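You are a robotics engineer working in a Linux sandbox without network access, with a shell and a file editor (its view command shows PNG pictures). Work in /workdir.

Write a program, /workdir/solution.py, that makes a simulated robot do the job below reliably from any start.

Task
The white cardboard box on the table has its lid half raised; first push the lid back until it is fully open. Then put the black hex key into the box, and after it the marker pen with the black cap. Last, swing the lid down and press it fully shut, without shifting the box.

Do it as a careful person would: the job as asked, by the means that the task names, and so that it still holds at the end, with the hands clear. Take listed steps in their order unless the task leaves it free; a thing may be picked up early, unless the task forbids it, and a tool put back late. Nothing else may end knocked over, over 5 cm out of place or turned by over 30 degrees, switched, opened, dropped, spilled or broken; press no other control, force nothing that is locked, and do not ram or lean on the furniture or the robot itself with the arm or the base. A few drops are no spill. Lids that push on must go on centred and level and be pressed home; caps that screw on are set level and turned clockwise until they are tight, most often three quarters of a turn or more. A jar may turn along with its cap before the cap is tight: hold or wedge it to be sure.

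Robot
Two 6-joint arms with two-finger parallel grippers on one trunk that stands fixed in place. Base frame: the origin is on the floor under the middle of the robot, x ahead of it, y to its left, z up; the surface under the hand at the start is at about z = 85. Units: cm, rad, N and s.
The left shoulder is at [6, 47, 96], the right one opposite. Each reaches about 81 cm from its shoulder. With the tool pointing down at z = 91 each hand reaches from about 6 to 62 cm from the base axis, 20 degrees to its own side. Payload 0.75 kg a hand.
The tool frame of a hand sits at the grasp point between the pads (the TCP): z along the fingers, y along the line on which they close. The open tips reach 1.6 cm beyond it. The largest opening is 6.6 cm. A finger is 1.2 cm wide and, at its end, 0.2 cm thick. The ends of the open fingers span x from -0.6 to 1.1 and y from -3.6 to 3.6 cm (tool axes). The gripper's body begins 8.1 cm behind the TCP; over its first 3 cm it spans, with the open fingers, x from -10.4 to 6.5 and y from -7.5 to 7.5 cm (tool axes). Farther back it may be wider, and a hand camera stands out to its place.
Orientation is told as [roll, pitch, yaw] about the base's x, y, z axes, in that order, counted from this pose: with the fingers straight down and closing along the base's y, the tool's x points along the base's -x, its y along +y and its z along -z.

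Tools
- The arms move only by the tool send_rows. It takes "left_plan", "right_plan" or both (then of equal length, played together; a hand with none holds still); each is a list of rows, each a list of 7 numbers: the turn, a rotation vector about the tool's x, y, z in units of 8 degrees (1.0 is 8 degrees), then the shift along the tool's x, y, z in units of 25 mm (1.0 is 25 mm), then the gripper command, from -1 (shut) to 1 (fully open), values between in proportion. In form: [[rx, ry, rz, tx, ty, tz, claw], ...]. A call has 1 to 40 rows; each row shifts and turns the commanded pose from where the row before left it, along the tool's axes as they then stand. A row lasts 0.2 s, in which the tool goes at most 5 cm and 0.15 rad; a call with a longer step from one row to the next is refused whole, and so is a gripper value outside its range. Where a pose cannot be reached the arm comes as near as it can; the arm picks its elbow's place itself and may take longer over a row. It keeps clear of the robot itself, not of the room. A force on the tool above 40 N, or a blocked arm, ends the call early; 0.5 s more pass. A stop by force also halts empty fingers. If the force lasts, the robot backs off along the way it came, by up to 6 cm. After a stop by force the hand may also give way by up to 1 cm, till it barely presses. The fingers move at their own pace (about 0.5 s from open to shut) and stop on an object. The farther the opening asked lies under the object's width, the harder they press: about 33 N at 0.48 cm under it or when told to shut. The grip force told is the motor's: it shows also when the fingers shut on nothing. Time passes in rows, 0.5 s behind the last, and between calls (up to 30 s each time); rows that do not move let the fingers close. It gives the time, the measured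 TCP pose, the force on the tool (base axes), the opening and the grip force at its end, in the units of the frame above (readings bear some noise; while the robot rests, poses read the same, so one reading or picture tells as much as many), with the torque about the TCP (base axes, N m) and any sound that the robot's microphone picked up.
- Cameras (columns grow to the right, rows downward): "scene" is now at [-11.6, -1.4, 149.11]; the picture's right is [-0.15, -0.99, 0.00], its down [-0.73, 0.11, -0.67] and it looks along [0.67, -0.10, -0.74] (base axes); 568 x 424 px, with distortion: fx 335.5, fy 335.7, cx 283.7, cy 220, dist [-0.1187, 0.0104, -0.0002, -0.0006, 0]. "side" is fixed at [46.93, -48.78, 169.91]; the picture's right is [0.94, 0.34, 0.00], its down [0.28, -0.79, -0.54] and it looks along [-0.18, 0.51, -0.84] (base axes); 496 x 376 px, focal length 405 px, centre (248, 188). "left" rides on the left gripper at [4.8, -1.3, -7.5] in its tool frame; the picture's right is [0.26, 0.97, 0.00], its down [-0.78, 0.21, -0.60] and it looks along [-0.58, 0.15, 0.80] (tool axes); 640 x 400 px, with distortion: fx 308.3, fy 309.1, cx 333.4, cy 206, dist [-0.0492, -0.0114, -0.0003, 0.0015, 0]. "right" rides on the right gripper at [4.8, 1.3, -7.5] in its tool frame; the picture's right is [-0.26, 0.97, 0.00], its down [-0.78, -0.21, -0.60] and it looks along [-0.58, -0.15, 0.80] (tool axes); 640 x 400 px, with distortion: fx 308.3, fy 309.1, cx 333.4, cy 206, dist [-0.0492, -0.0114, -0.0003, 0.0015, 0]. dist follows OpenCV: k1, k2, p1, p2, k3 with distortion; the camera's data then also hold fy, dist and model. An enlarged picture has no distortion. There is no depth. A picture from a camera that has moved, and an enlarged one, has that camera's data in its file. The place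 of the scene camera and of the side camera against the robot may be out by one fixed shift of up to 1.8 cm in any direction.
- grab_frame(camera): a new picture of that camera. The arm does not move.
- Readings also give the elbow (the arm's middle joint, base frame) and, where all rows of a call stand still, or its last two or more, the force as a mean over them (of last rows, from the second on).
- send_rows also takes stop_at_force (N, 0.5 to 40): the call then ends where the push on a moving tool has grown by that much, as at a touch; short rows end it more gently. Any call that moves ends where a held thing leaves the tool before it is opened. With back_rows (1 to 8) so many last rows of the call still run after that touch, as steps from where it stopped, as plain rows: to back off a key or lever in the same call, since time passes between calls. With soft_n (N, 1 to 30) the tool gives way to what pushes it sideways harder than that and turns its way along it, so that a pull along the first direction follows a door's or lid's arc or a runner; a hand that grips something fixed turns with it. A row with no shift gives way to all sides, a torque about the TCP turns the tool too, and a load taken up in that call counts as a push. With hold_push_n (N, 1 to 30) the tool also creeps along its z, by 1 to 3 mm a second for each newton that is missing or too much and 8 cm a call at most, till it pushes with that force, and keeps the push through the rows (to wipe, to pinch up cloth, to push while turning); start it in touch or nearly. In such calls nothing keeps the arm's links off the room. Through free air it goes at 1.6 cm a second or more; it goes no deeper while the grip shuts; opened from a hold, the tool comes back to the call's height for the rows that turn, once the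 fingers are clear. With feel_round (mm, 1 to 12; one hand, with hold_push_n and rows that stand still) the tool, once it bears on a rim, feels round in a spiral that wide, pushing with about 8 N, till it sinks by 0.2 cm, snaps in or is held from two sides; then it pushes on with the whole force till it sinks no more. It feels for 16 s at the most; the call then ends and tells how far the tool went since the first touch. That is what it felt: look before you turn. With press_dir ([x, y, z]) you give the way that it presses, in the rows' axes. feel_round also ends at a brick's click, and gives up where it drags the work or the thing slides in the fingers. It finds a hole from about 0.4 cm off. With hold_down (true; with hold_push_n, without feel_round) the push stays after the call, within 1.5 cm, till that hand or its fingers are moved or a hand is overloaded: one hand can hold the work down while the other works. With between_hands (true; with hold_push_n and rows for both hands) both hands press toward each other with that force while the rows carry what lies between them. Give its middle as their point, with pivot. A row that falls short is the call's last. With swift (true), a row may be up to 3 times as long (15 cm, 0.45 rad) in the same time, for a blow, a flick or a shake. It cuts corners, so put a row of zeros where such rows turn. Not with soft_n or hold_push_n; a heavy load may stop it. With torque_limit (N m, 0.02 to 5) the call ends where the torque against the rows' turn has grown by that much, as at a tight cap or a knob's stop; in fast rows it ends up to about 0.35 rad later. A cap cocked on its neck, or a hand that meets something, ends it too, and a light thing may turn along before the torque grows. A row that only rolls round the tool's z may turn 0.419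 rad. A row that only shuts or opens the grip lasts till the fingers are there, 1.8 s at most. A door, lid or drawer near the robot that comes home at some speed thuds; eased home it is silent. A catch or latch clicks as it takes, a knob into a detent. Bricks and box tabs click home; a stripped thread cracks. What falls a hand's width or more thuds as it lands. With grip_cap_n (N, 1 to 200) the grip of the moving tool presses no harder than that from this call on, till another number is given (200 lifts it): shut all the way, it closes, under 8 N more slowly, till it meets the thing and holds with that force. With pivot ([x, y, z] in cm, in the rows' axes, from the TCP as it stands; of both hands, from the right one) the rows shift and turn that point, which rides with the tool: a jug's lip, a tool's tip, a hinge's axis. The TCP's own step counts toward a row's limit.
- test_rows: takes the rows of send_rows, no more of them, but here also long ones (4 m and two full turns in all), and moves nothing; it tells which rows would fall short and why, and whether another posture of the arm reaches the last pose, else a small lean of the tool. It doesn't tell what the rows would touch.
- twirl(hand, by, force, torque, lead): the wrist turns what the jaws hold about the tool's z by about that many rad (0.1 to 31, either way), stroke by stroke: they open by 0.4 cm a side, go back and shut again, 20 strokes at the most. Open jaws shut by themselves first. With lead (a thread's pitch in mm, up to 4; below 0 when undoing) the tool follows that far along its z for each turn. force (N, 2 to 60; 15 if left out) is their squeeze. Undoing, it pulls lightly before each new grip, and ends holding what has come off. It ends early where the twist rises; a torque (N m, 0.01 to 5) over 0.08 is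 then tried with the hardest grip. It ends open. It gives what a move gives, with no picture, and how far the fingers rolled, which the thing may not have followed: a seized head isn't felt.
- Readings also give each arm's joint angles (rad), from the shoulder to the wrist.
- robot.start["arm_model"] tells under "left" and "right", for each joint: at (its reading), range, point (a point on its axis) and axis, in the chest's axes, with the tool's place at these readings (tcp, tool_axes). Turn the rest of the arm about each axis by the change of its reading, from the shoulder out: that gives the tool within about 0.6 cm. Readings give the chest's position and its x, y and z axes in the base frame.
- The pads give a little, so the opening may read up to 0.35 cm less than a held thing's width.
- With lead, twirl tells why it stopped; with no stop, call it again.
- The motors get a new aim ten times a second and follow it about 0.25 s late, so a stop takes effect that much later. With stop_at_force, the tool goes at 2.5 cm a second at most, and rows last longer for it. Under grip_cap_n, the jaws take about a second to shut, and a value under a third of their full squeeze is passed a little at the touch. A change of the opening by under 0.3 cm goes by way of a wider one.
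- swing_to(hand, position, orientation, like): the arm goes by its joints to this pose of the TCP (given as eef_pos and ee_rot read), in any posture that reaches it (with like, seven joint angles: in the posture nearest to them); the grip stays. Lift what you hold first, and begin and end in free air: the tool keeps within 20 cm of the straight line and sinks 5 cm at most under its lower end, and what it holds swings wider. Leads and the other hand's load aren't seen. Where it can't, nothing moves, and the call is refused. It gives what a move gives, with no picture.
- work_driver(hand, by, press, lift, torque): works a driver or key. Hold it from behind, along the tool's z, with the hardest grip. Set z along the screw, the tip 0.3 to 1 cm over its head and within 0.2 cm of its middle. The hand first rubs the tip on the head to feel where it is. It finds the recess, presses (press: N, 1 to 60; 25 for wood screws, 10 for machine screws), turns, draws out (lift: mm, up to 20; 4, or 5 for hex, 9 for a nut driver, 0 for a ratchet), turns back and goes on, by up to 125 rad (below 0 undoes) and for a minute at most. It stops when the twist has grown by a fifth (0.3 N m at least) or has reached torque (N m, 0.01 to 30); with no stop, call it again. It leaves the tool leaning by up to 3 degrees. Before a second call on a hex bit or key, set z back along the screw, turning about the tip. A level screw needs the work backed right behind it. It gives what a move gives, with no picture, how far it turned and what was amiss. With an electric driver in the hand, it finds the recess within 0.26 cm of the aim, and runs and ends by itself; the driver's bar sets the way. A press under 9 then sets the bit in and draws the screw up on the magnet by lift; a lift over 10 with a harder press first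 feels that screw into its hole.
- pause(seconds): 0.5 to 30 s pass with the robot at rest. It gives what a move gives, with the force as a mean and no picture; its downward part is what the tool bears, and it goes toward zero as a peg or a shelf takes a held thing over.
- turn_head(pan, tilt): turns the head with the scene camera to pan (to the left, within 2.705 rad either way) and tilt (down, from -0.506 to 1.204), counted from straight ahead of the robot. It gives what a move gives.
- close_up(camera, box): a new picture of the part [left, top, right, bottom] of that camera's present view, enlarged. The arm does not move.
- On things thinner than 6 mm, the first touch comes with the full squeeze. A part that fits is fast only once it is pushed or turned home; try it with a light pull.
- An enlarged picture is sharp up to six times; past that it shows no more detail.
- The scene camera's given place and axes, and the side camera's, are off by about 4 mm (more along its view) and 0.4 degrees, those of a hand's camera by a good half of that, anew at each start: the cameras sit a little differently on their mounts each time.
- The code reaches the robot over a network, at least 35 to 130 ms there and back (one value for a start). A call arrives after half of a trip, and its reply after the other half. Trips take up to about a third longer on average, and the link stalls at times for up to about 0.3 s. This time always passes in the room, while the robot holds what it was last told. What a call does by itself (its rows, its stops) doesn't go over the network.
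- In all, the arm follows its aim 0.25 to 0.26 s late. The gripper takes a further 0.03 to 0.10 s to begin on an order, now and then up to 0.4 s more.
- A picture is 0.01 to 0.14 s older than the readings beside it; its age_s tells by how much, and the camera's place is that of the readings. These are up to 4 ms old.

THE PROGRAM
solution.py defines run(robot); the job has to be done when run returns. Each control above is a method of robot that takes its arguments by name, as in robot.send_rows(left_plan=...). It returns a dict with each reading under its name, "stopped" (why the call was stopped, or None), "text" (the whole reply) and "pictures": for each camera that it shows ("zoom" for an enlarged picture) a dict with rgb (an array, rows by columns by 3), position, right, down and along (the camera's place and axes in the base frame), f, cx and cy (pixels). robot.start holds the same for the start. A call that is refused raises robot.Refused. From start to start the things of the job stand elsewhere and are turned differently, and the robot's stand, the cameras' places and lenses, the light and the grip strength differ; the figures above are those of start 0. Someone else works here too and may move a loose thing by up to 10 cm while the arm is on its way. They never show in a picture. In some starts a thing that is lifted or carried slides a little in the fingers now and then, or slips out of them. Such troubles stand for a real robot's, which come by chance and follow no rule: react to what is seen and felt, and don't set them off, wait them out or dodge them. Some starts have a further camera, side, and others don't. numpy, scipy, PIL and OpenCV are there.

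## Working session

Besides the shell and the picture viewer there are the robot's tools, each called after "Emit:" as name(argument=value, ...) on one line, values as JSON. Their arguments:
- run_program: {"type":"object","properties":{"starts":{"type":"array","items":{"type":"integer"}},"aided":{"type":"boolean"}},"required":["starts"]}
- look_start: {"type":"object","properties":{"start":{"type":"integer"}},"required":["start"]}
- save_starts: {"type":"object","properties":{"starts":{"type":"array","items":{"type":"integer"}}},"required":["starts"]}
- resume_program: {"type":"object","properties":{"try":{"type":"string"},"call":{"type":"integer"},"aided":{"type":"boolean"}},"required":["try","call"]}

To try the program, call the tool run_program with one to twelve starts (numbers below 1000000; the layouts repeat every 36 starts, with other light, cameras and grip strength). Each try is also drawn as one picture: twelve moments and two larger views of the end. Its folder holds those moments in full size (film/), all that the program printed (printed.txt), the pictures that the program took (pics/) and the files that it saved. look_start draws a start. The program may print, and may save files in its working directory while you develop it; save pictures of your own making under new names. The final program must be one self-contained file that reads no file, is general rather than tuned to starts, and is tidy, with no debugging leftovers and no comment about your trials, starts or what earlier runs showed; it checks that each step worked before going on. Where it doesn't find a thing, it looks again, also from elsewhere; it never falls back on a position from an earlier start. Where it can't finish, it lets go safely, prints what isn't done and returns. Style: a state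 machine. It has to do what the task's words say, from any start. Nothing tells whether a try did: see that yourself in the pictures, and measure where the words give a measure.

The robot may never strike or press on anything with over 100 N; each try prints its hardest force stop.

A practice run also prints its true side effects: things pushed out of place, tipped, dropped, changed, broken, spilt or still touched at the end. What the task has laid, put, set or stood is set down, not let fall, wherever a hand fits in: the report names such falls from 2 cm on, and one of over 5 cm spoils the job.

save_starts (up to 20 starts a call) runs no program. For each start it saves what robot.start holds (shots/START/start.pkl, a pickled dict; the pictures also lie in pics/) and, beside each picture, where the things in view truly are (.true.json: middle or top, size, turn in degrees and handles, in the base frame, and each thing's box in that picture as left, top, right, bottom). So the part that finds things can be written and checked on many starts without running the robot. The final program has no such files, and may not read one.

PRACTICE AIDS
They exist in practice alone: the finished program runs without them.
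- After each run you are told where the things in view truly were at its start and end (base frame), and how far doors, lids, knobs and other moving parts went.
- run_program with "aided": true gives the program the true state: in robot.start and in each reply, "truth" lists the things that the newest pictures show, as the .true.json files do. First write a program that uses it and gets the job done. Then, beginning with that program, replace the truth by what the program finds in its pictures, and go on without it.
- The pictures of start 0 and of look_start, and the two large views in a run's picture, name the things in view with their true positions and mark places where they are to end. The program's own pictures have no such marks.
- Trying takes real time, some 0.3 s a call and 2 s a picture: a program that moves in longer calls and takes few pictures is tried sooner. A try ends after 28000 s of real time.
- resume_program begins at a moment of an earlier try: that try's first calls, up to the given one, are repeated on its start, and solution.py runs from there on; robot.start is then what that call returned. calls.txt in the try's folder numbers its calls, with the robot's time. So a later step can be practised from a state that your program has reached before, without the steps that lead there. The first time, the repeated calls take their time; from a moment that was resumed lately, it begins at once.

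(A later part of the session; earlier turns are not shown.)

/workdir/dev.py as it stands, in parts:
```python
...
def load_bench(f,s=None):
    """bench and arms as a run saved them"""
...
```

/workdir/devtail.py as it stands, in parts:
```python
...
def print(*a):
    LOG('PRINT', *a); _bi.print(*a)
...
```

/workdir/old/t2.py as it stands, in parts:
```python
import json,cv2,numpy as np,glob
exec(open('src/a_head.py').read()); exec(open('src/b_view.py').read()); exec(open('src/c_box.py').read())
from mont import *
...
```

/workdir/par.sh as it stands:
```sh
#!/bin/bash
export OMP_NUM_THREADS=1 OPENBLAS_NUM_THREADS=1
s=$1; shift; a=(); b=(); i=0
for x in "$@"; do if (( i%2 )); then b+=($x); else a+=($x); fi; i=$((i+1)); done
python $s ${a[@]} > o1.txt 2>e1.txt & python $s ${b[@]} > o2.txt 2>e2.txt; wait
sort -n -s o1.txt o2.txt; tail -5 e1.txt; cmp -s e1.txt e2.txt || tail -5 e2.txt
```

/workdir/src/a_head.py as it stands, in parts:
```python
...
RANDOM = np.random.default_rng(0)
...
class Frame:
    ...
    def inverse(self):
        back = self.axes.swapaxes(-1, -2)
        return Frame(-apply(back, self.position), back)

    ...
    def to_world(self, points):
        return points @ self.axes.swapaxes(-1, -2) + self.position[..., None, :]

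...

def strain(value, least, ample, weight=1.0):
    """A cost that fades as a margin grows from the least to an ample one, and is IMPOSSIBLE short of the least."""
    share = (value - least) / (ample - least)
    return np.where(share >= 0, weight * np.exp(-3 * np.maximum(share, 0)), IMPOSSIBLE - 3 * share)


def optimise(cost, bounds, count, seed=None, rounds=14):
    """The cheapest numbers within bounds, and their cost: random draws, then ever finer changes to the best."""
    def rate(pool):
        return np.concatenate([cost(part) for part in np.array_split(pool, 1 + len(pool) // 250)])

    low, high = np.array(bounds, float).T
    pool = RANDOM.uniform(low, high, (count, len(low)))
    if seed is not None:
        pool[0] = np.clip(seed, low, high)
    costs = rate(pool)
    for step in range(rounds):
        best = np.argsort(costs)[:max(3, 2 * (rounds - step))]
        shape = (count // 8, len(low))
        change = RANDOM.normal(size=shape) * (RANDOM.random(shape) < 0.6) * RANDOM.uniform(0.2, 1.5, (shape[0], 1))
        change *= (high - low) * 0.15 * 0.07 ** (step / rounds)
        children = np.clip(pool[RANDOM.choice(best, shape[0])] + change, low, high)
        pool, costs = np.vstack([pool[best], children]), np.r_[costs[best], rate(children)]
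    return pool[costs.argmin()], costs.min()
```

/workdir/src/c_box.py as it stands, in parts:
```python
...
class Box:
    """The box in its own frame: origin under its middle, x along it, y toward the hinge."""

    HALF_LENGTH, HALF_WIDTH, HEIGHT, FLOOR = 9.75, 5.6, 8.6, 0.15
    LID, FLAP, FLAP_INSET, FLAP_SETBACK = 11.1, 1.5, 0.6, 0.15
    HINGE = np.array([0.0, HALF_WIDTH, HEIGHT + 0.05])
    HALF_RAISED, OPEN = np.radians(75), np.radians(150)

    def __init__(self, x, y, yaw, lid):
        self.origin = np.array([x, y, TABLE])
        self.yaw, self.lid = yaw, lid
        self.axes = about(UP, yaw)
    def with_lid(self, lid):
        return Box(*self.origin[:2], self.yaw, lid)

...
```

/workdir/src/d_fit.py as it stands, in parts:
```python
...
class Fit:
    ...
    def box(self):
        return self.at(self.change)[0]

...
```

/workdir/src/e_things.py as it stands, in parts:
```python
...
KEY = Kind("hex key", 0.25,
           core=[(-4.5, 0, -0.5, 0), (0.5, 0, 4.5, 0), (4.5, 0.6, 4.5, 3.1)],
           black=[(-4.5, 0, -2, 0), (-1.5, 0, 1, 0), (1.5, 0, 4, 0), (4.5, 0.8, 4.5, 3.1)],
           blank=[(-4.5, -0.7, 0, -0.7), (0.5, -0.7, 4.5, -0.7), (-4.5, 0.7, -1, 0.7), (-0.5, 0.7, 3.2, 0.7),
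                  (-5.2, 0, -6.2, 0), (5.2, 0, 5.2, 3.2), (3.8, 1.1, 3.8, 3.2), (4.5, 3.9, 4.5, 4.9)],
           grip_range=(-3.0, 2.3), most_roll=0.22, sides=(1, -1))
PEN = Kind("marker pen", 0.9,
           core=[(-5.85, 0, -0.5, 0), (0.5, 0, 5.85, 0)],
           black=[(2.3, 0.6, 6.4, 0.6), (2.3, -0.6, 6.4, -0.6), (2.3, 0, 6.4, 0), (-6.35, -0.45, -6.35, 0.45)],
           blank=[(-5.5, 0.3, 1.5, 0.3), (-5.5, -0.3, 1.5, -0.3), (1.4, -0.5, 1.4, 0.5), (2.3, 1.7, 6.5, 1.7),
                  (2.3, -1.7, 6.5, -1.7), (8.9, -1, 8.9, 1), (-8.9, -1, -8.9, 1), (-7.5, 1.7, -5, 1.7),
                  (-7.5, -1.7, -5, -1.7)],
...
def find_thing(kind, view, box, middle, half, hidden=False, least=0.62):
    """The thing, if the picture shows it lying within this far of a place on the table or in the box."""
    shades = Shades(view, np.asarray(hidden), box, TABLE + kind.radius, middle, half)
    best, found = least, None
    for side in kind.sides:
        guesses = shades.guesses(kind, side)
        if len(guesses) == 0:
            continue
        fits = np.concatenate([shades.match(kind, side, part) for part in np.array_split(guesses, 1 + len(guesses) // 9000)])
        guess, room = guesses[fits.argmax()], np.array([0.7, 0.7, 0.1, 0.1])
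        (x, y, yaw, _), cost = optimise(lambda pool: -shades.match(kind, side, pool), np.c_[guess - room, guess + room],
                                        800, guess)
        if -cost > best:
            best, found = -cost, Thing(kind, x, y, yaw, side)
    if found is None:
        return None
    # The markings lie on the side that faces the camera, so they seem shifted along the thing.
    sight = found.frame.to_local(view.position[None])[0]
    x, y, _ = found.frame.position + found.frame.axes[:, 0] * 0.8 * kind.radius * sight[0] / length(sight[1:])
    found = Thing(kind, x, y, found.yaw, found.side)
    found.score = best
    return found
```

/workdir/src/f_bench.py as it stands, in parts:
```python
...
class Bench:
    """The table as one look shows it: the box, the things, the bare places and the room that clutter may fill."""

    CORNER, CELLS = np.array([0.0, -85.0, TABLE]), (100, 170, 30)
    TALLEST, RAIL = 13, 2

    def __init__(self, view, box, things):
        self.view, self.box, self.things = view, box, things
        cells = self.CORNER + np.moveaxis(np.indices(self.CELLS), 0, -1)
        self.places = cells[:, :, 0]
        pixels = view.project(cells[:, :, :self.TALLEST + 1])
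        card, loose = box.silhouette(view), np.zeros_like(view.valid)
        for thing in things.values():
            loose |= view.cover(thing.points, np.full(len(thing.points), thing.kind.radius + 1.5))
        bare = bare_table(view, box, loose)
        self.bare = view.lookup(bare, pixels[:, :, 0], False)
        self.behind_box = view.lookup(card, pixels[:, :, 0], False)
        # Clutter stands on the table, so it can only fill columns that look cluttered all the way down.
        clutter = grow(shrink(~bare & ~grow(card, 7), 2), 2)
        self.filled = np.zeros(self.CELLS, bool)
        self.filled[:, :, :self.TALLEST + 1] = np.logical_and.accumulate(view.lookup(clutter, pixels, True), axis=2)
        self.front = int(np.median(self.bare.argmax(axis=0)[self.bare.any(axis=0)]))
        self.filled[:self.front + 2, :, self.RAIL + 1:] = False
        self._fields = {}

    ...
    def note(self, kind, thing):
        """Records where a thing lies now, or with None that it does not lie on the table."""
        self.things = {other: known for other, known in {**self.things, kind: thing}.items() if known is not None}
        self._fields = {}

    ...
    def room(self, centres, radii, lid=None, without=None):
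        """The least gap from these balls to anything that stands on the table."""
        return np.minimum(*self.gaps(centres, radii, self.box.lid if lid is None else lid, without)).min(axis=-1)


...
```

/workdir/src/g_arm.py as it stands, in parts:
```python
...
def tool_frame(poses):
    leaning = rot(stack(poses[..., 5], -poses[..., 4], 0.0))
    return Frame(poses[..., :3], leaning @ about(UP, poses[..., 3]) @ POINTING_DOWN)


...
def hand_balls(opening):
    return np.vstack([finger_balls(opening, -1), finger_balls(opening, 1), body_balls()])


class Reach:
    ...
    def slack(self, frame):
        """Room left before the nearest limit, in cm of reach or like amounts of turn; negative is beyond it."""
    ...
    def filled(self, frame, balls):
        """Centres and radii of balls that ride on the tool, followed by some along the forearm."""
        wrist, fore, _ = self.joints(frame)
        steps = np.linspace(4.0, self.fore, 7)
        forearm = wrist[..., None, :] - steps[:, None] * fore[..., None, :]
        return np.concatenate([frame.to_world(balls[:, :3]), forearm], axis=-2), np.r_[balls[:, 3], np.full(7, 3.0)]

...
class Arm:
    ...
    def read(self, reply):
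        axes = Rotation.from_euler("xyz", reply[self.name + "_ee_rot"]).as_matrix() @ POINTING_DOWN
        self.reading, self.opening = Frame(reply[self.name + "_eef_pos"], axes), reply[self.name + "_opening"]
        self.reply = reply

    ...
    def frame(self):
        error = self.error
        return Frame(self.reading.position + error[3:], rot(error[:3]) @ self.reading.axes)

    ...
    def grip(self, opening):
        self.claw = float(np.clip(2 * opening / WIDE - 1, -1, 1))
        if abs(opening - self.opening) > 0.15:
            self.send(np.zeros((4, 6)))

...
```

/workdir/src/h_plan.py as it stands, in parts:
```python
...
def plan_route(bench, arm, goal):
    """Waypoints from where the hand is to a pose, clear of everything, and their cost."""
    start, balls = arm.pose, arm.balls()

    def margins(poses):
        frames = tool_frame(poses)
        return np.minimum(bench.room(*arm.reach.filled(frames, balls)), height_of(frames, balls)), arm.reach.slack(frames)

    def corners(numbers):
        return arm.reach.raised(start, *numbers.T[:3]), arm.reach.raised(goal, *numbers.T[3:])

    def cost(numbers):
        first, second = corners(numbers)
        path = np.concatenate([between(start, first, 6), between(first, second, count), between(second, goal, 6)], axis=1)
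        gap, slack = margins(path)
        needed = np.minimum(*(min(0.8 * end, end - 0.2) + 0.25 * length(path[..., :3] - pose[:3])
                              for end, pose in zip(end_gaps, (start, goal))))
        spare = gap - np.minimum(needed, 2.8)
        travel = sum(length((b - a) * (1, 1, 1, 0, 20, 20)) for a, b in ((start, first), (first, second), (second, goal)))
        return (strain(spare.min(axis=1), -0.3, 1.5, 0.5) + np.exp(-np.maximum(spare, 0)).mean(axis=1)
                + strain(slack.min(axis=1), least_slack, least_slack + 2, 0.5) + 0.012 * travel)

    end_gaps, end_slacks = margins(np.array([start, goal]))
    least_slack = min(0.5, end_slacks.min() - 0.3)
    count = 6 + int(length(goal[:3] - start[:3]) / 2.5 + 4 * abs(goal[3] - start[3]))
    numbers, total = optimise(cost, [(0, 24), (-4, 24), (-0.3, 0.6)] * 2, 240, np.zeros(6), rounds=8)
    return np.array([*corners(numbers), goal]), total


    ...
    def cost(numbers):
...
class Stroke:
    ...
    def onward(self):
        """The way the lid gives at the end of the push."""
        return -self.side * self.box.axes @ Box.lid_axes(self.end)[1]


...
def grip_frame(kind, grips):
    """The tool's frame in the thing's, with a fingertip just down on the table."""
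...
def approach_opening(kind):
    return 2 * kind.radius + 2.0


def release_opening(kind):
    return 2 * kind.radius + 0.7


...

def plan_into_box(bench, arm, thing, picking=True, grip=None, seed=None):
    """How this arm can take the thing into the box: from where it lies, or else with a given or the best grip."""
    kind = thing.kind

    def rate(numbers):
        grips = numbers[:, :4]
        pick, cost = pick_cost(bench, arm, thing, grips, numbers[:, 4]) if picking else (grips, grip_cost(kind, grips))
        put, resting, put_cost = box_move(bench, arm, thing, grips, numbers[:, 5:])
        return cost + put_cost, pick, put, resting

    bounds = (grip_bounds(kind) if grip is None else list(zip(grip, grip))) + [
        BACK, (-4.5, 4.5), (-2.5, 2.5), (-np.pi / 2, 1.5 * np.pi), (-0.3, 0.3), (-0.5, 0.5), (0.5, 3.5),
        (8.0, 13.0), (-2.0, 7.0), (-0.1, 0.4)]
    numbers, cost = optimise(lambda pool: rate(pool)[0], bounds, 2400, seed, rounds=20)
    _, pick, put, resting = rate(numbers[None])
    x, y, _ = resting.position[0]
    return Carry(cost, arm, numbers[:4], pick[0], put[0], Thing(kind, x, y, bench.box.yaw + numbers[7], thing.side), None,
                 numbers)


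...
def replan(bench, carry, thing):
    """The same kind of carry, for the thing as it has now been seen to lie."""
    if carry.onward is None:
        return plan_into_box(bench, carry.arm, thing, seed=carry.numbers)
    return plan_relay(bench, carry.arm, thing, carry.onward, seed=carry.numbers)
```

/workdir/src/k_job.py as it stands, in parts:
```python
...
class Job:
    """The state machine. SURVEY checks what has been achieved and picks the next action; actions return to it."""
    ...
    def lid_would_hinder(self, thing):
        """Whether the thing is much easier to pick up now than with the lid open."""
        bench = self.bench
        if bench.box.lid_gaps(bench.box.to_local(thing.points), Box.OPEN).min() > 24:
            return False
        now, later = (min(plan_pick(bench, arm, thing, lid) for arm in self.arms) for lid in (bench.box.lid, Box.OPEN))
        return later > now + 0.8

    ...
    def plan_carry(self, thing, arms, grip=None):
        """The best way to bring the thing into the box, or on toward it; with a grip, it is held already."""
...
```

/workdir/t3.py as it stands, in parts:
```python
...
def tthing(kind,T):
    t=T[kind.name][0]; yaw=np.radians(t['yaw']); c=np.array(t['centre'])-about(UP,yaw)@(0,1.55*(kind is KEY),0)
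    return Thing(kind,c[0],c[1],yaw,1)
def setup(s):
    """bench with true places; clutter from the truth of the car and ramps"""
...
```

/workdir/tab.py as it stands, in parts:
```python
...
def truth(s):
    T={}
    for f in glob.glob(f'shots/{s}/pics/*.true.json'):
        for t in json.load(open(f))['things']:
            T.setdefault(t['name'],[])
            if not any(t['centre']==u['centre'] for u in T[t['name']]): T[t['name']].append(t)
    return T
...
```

View /workdir/v/a.png

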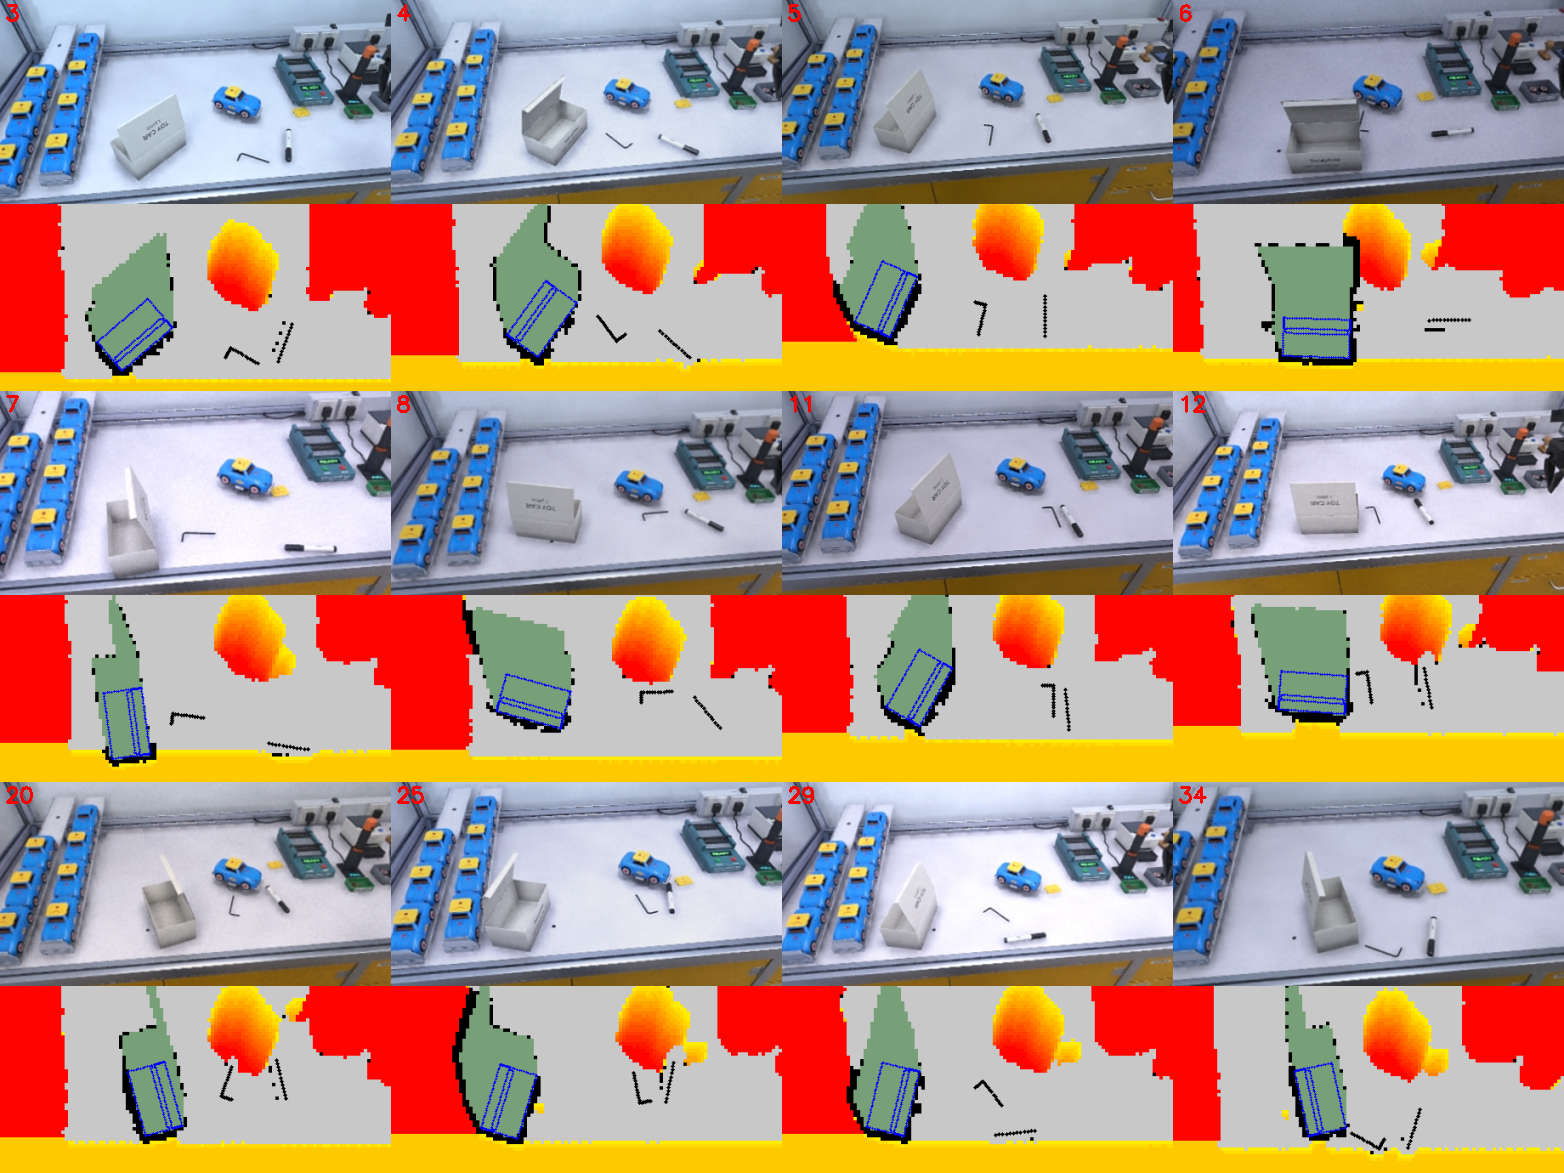

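```bash
cd /workdir && python - <<'E'
p='src/a_head.py'; s=open(p).read()
i=s.index('def strain(')
s=s[:i]+'''def strain(value, least, ample, weight=1.0):
    """A cost that fades as a margin grows from the least to an ample one, and soars short of the least."""
    share = (value - least) / (ample - least)
    return weight * np.exp(-3 * np.maximum(share, 0)) + 40 * np.maximum(-share, 0)


def optimise(cost, bounds, count, seeds=(), rounds=14):
    """The cheapest numbers within bounds, and their cost.

    The best of many random draws found lines, each of which is refined by ever finer changes as the worse die out.
    """
    def rate(pool):
        flat = pool.reshape(-1, len(low))
        return np.concatenate([cost(part) for part in np.array_split(flat, 1 + len(flat) // 250)]).reshape(pool.shape[:-1])

    low, high = np.array(bounds, float).T
    pool = np.clip(np.vstack([*seeds, RANDOM.uniform(low, high, (count, len(low)))]), low, high)
    costs = rate(pool)
    for step in range(rounds):
        lines = np.argsort(costs)[:max(2, int(count / 80 * 0.05 ** (step / rounds)))]
        pool, costs = pool[lines], costs[lines]
        shape = (len(lines), count // 6 // len(lines), len(low))
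        change = RANDOM.normal(size=shape) * (RANDOM.random(shape) < 0.6) * RANDOM.uniform(0.2, 1.5, (*shape[:2], 1))
        brood = np.clip(pool[:, None] + change * (high - low) * 0.14 * 0.07 ** (step / rounds), low, high)
        ratings = rate(brood)
        best = np.take_along_axis(brood, np.argsort(ratings)[:, :1 + shape[1] // 6, None], axis=1).mean(axis=1) - pool
        blends = np.clip(pool[:, None] + np.array([0, 1, 2, 3.5])[:, None] * best[:, None], low, high)
        brood, ratings = np.hstack([brood, blends]), np.hstack([ratings, rate(blends)])
        pool, costs = brood[np.arange(len(lines)), ratings.argmin(axis=1)], ratings.min(axis=1)
    return pool[costs.argmin()], costs.min()
'''
open(p,'w').write(s)
p='src/e_things.py'; s=open(p).read()
s=s.replace("800, guess)","800, [guess])"); open(p,'w').write(s)
p='src/h_plan.py'; s=open(p).read()
s=s.replace("240, np.zeros(6), rounds=8)","300, [np.zeros(6)], rounds=8)").replace("seed=None","seeds=()").replace("2400, seed,","2400, seeds,").replace("seed=carry.numbers","seeds=[carry.numbers]")
open(p,'w').write(s)
p='src/c_box.py'; s=open(p).read()
s=s.replace("9.75, 5.6, 8.6, 0.15","9.75, 5.6, 8.6, 0.35"); open(p,'w').write(s)
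p='src/f_bench.py'; s=open(p).read()
s=s.replace("    TALLEST, RAIL = 13, 2\n","    TALLEST = 13\n").replace("self.filled[:self.front + 2, :, self.RAIL + 1:] = False","self.filled[:self.front + 2] = False")
open(p,'w').write(s)
E
cat > t5.py <<'E'
from dev import *
from t3 import setup,tthing
def get(s):
    f=sorted(glob.glob(f'runs/013_start{s}/bench_*.pkl')+glob.glob(f'runs/01[12]_start{s}/bench_*.pkl'))
    if not f: return setup(s)
    b,arms=load_bench(f[0])
    if KEY not in b.things: b.note(KEY,tthing(KEY,truth(s)))
    return b,arms
def why(b,c,th):
    g=c.grip; kind=th.kind
    fr=tool_frame(c.put); pk=tool_frame(c.pick)
    gp=b.room(*c.arm.reach.filled(pk,hand_balls(approach_opening(kind))),None,kind).min()
    out=f' pick(gap{gp:.1f} r{c.arm.reach.slack(pk).min():.1f})'
    if c.onward is None:
        fall=(tool_frame(c.put[0])@grip_frame(kind,g).inverse()).to_world(th.core)[:,2].mean()-85-Box.FLOOR-kind.radius
        gap=b.room(*c.arm.reach.filled(fr,hand_balls(release_opening(kind))),Box.OPEN,kind).min()
        out+=f' fall{fall:.1f} gap{gap:.1f} r{c.arm.reach.slack(fr).min():.1f}'
    return out
if __name__=='__main__':
  for s in map(int,sys.argv[1:]):
    b,arms=get(s); d=np.radians
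    j=Job.__new__(Job); j.arms=arms; j.bench=b; j.tries=Counter(); j.carry=None; j.onward={}; line=f'{s}: '
    for kind in (KEY,PEN):
        b.box=b.box.with_lid(d(75)); t0=time.time(); th=b.things[kind]
        h=j.lid_would_hinder(th); j.opened=not h
        if not h: b.box=b.box.with_lid(d(150))
        line+=('H ' if h else '')
        for k in range(3):
            try: c=j.plan_carry(th,arms)
            except Trouble as e: line+='FAIL '+' '.join(f"{p.arm.name[0]}{'RD'[p.onward is None]}{p.cost:.1f}{'' if p.onward is None else '(%s%.1f)'%(p.onward.arm.name[0],p.onward.cost)}" for p in j.plans); break
            line+=f'{c.arm.name[0]} c{c.cost:.1f} g'+','.join(f'{x:.1f}' for x in c.grip[:3])+why(b,c,th)
            if c.onward is None: break
            line+=f' ->{np.round(c.spot.frame.position[:2]).astype(int)} '; th=c.spot; b.note(kind,th); j.tries[kind]+=1; j.opened=True; b.box=b.box.with_lid(d(150))
        line+=f' {time.time()-t0:.0f}s | '; b.note(kind,None)
    print(line,flush=True)
E
time ./par.sh t5.py 2 3 4 5 6 7 8 11 12 20 25 29 34 0
```

```text
0: r c0.6 g0.1,0.0,0.0 pick(gap3.1 r9.6) ->[29 -4] l c0.5 g0.2,-0.1,0.0 pick(gap2.6 r4.1) fall0.8 gap1.4 r4.9 13s | r c0.7 g0.3,0.1,0.0 pick(gap2.5 r12.9) ->[29 -3] l c0.6 g-0.8,-0.0,0.1 pick(gap2.4 r4.6) fall0.7 gap1.3 r4.9 9s | 
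2: r c3.7 g1.2,0.5,0.1 pick(gap2.7 r3.0) ->[43  1] l c1.1 g0.9,-0.1,0.1 pick(gap1.7 r2.5) fall0.8 gap1.4 r5.0 9s | r c3.3 g0.1,0.4,0.3 pick(gap1.5 r7.9) ->[43  3] l c0.8 g0.8,-0.0,0.2 pick(gap1.8 r3.6) fall0.6 gap1.3 r5.3 5s | 
3: FAIL rD11.8 rR40.0(l0.4) 6s | FAIL rD34.6 rR39.9(l0.5) 5s | 
4: r c3.0 g-1.4,0.3,0.0 pick(gap5.6 r9.3) fall1.8 gap0.7 r1.5 9s | r c5.1 g0.9,0.1,-0.1 pick(gap6.9 r12.9) fall2.8 gap0.5 r0.5 5s | 
5: l c2.4 g-2.9,-0.6,-0.1 pick(gap4.5 r1.6) fall1.2 gap1.3 r5.6 7s | r c7.3 g0.2,0.1,0.1 pick(gap7.2 r7.3) ->[42 -2] l c1.0 g0.1,-0.2,0.2 pick(gap1.8 r2.9) fall0.7 gap1.2 r6.1 5s | 
6: H FAIL lR43.0(l0.4) rR76.4(l0.4) 6s | r c1.7 g-2.7,-0.3,-0.1 pick(gap4.2 r11.9) fall1.2 gap1.1 r2.0 5s | 
7: r c8.0 g-1.4,-0.5,0.0 pick(gap1.2 r10.2) fall3.6 gap0.5 r0.5 10s | r c5.8 g-2.5,0.5,-0.3 pick(gap14.0 r14.1) fall2.7 gap0.5 r0.7 5s | 
8: r c5.6 g-2.0,-0.6,-0.2 pick(gap0.8 r9.6) fall2.5 gap0.7 r1.1 5s | r c3.0 g-0.1,0.1,0.0 pick(gap4.5 r9.3) ->[37 -8] l c2.2 g0.8,-0.3,0.3 pick(gap1.5 r2.3) fall0.8 gap1.0 r2.0 14s | 
11: r c7.0 g-3.0,-0.6,-0.2 pick(gap1.2 r4.9) ->[42 17] l c1.4 g1.8,0.0,-0.1 pick(gap1.0 r13.1) fall0.9 gap1.3 r3.1 9s | FAIL rD43.3 rR40.3(l1.1) 5s | 
12: r c8.9 g1.6,-0.5,0.1 pick(gap0.7 r2.5) fall3.9 gap0.4 r0.5 9s | FAIL rD17.0 rR45.7(l1.5) 5s | 
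20: H r c4.3 g2.3,0.6,0.1 pick(gap3.8 r8.7) ->[39 15] l c1.0 g-0.4,-0.2,0.0 pick(gap2.1 r11.0) fall0.8 gap1.2 r2.6 7s | r c3.0 g0.9,0.4,-0.3 pick(gap4.4 r4.2) fall1.7 gap0.9 r1.5 5s | 
25: r c0.9 g1.1,0.3,0.0 pick(gap3.3 r3.9) ->[40  2] l c0.6 g0.5,-0.1,0.0 pick(gap2.5 r3.8) fall0.6 gap1.3 r4.9 9s | r c1.5 g-0.5,-0.3,-0.0 pick(gap1.8 r9.7) ->[39  2] l c0.6 g0.1,0.1,-0.1 pick(gap2.5 r4.4) fall0.7 gap1.2 r5.4 8s | 
29: FAIL lD130.8 lR153.4(l0.4) rR15.8(l0.4) 7s | l c3.1 g-2.7,-0.7,0.3 pick(gap5.5 r1.7) fall1.6 gap1.2 r5.6 7s | 
34: r c2.2 g0.4,0.2,-0.1 pick(gap3.4 r12.0) fall1.7 gap0.9 r1.7 9s | r c3.0 g-1.1,0.3,-0.2 pick(gap10.6 r6.2) fall1.8 gap0.8 r1.2 5s | 
real	1m44.233s
user	3m19.887s
sys	0m0.482s
```

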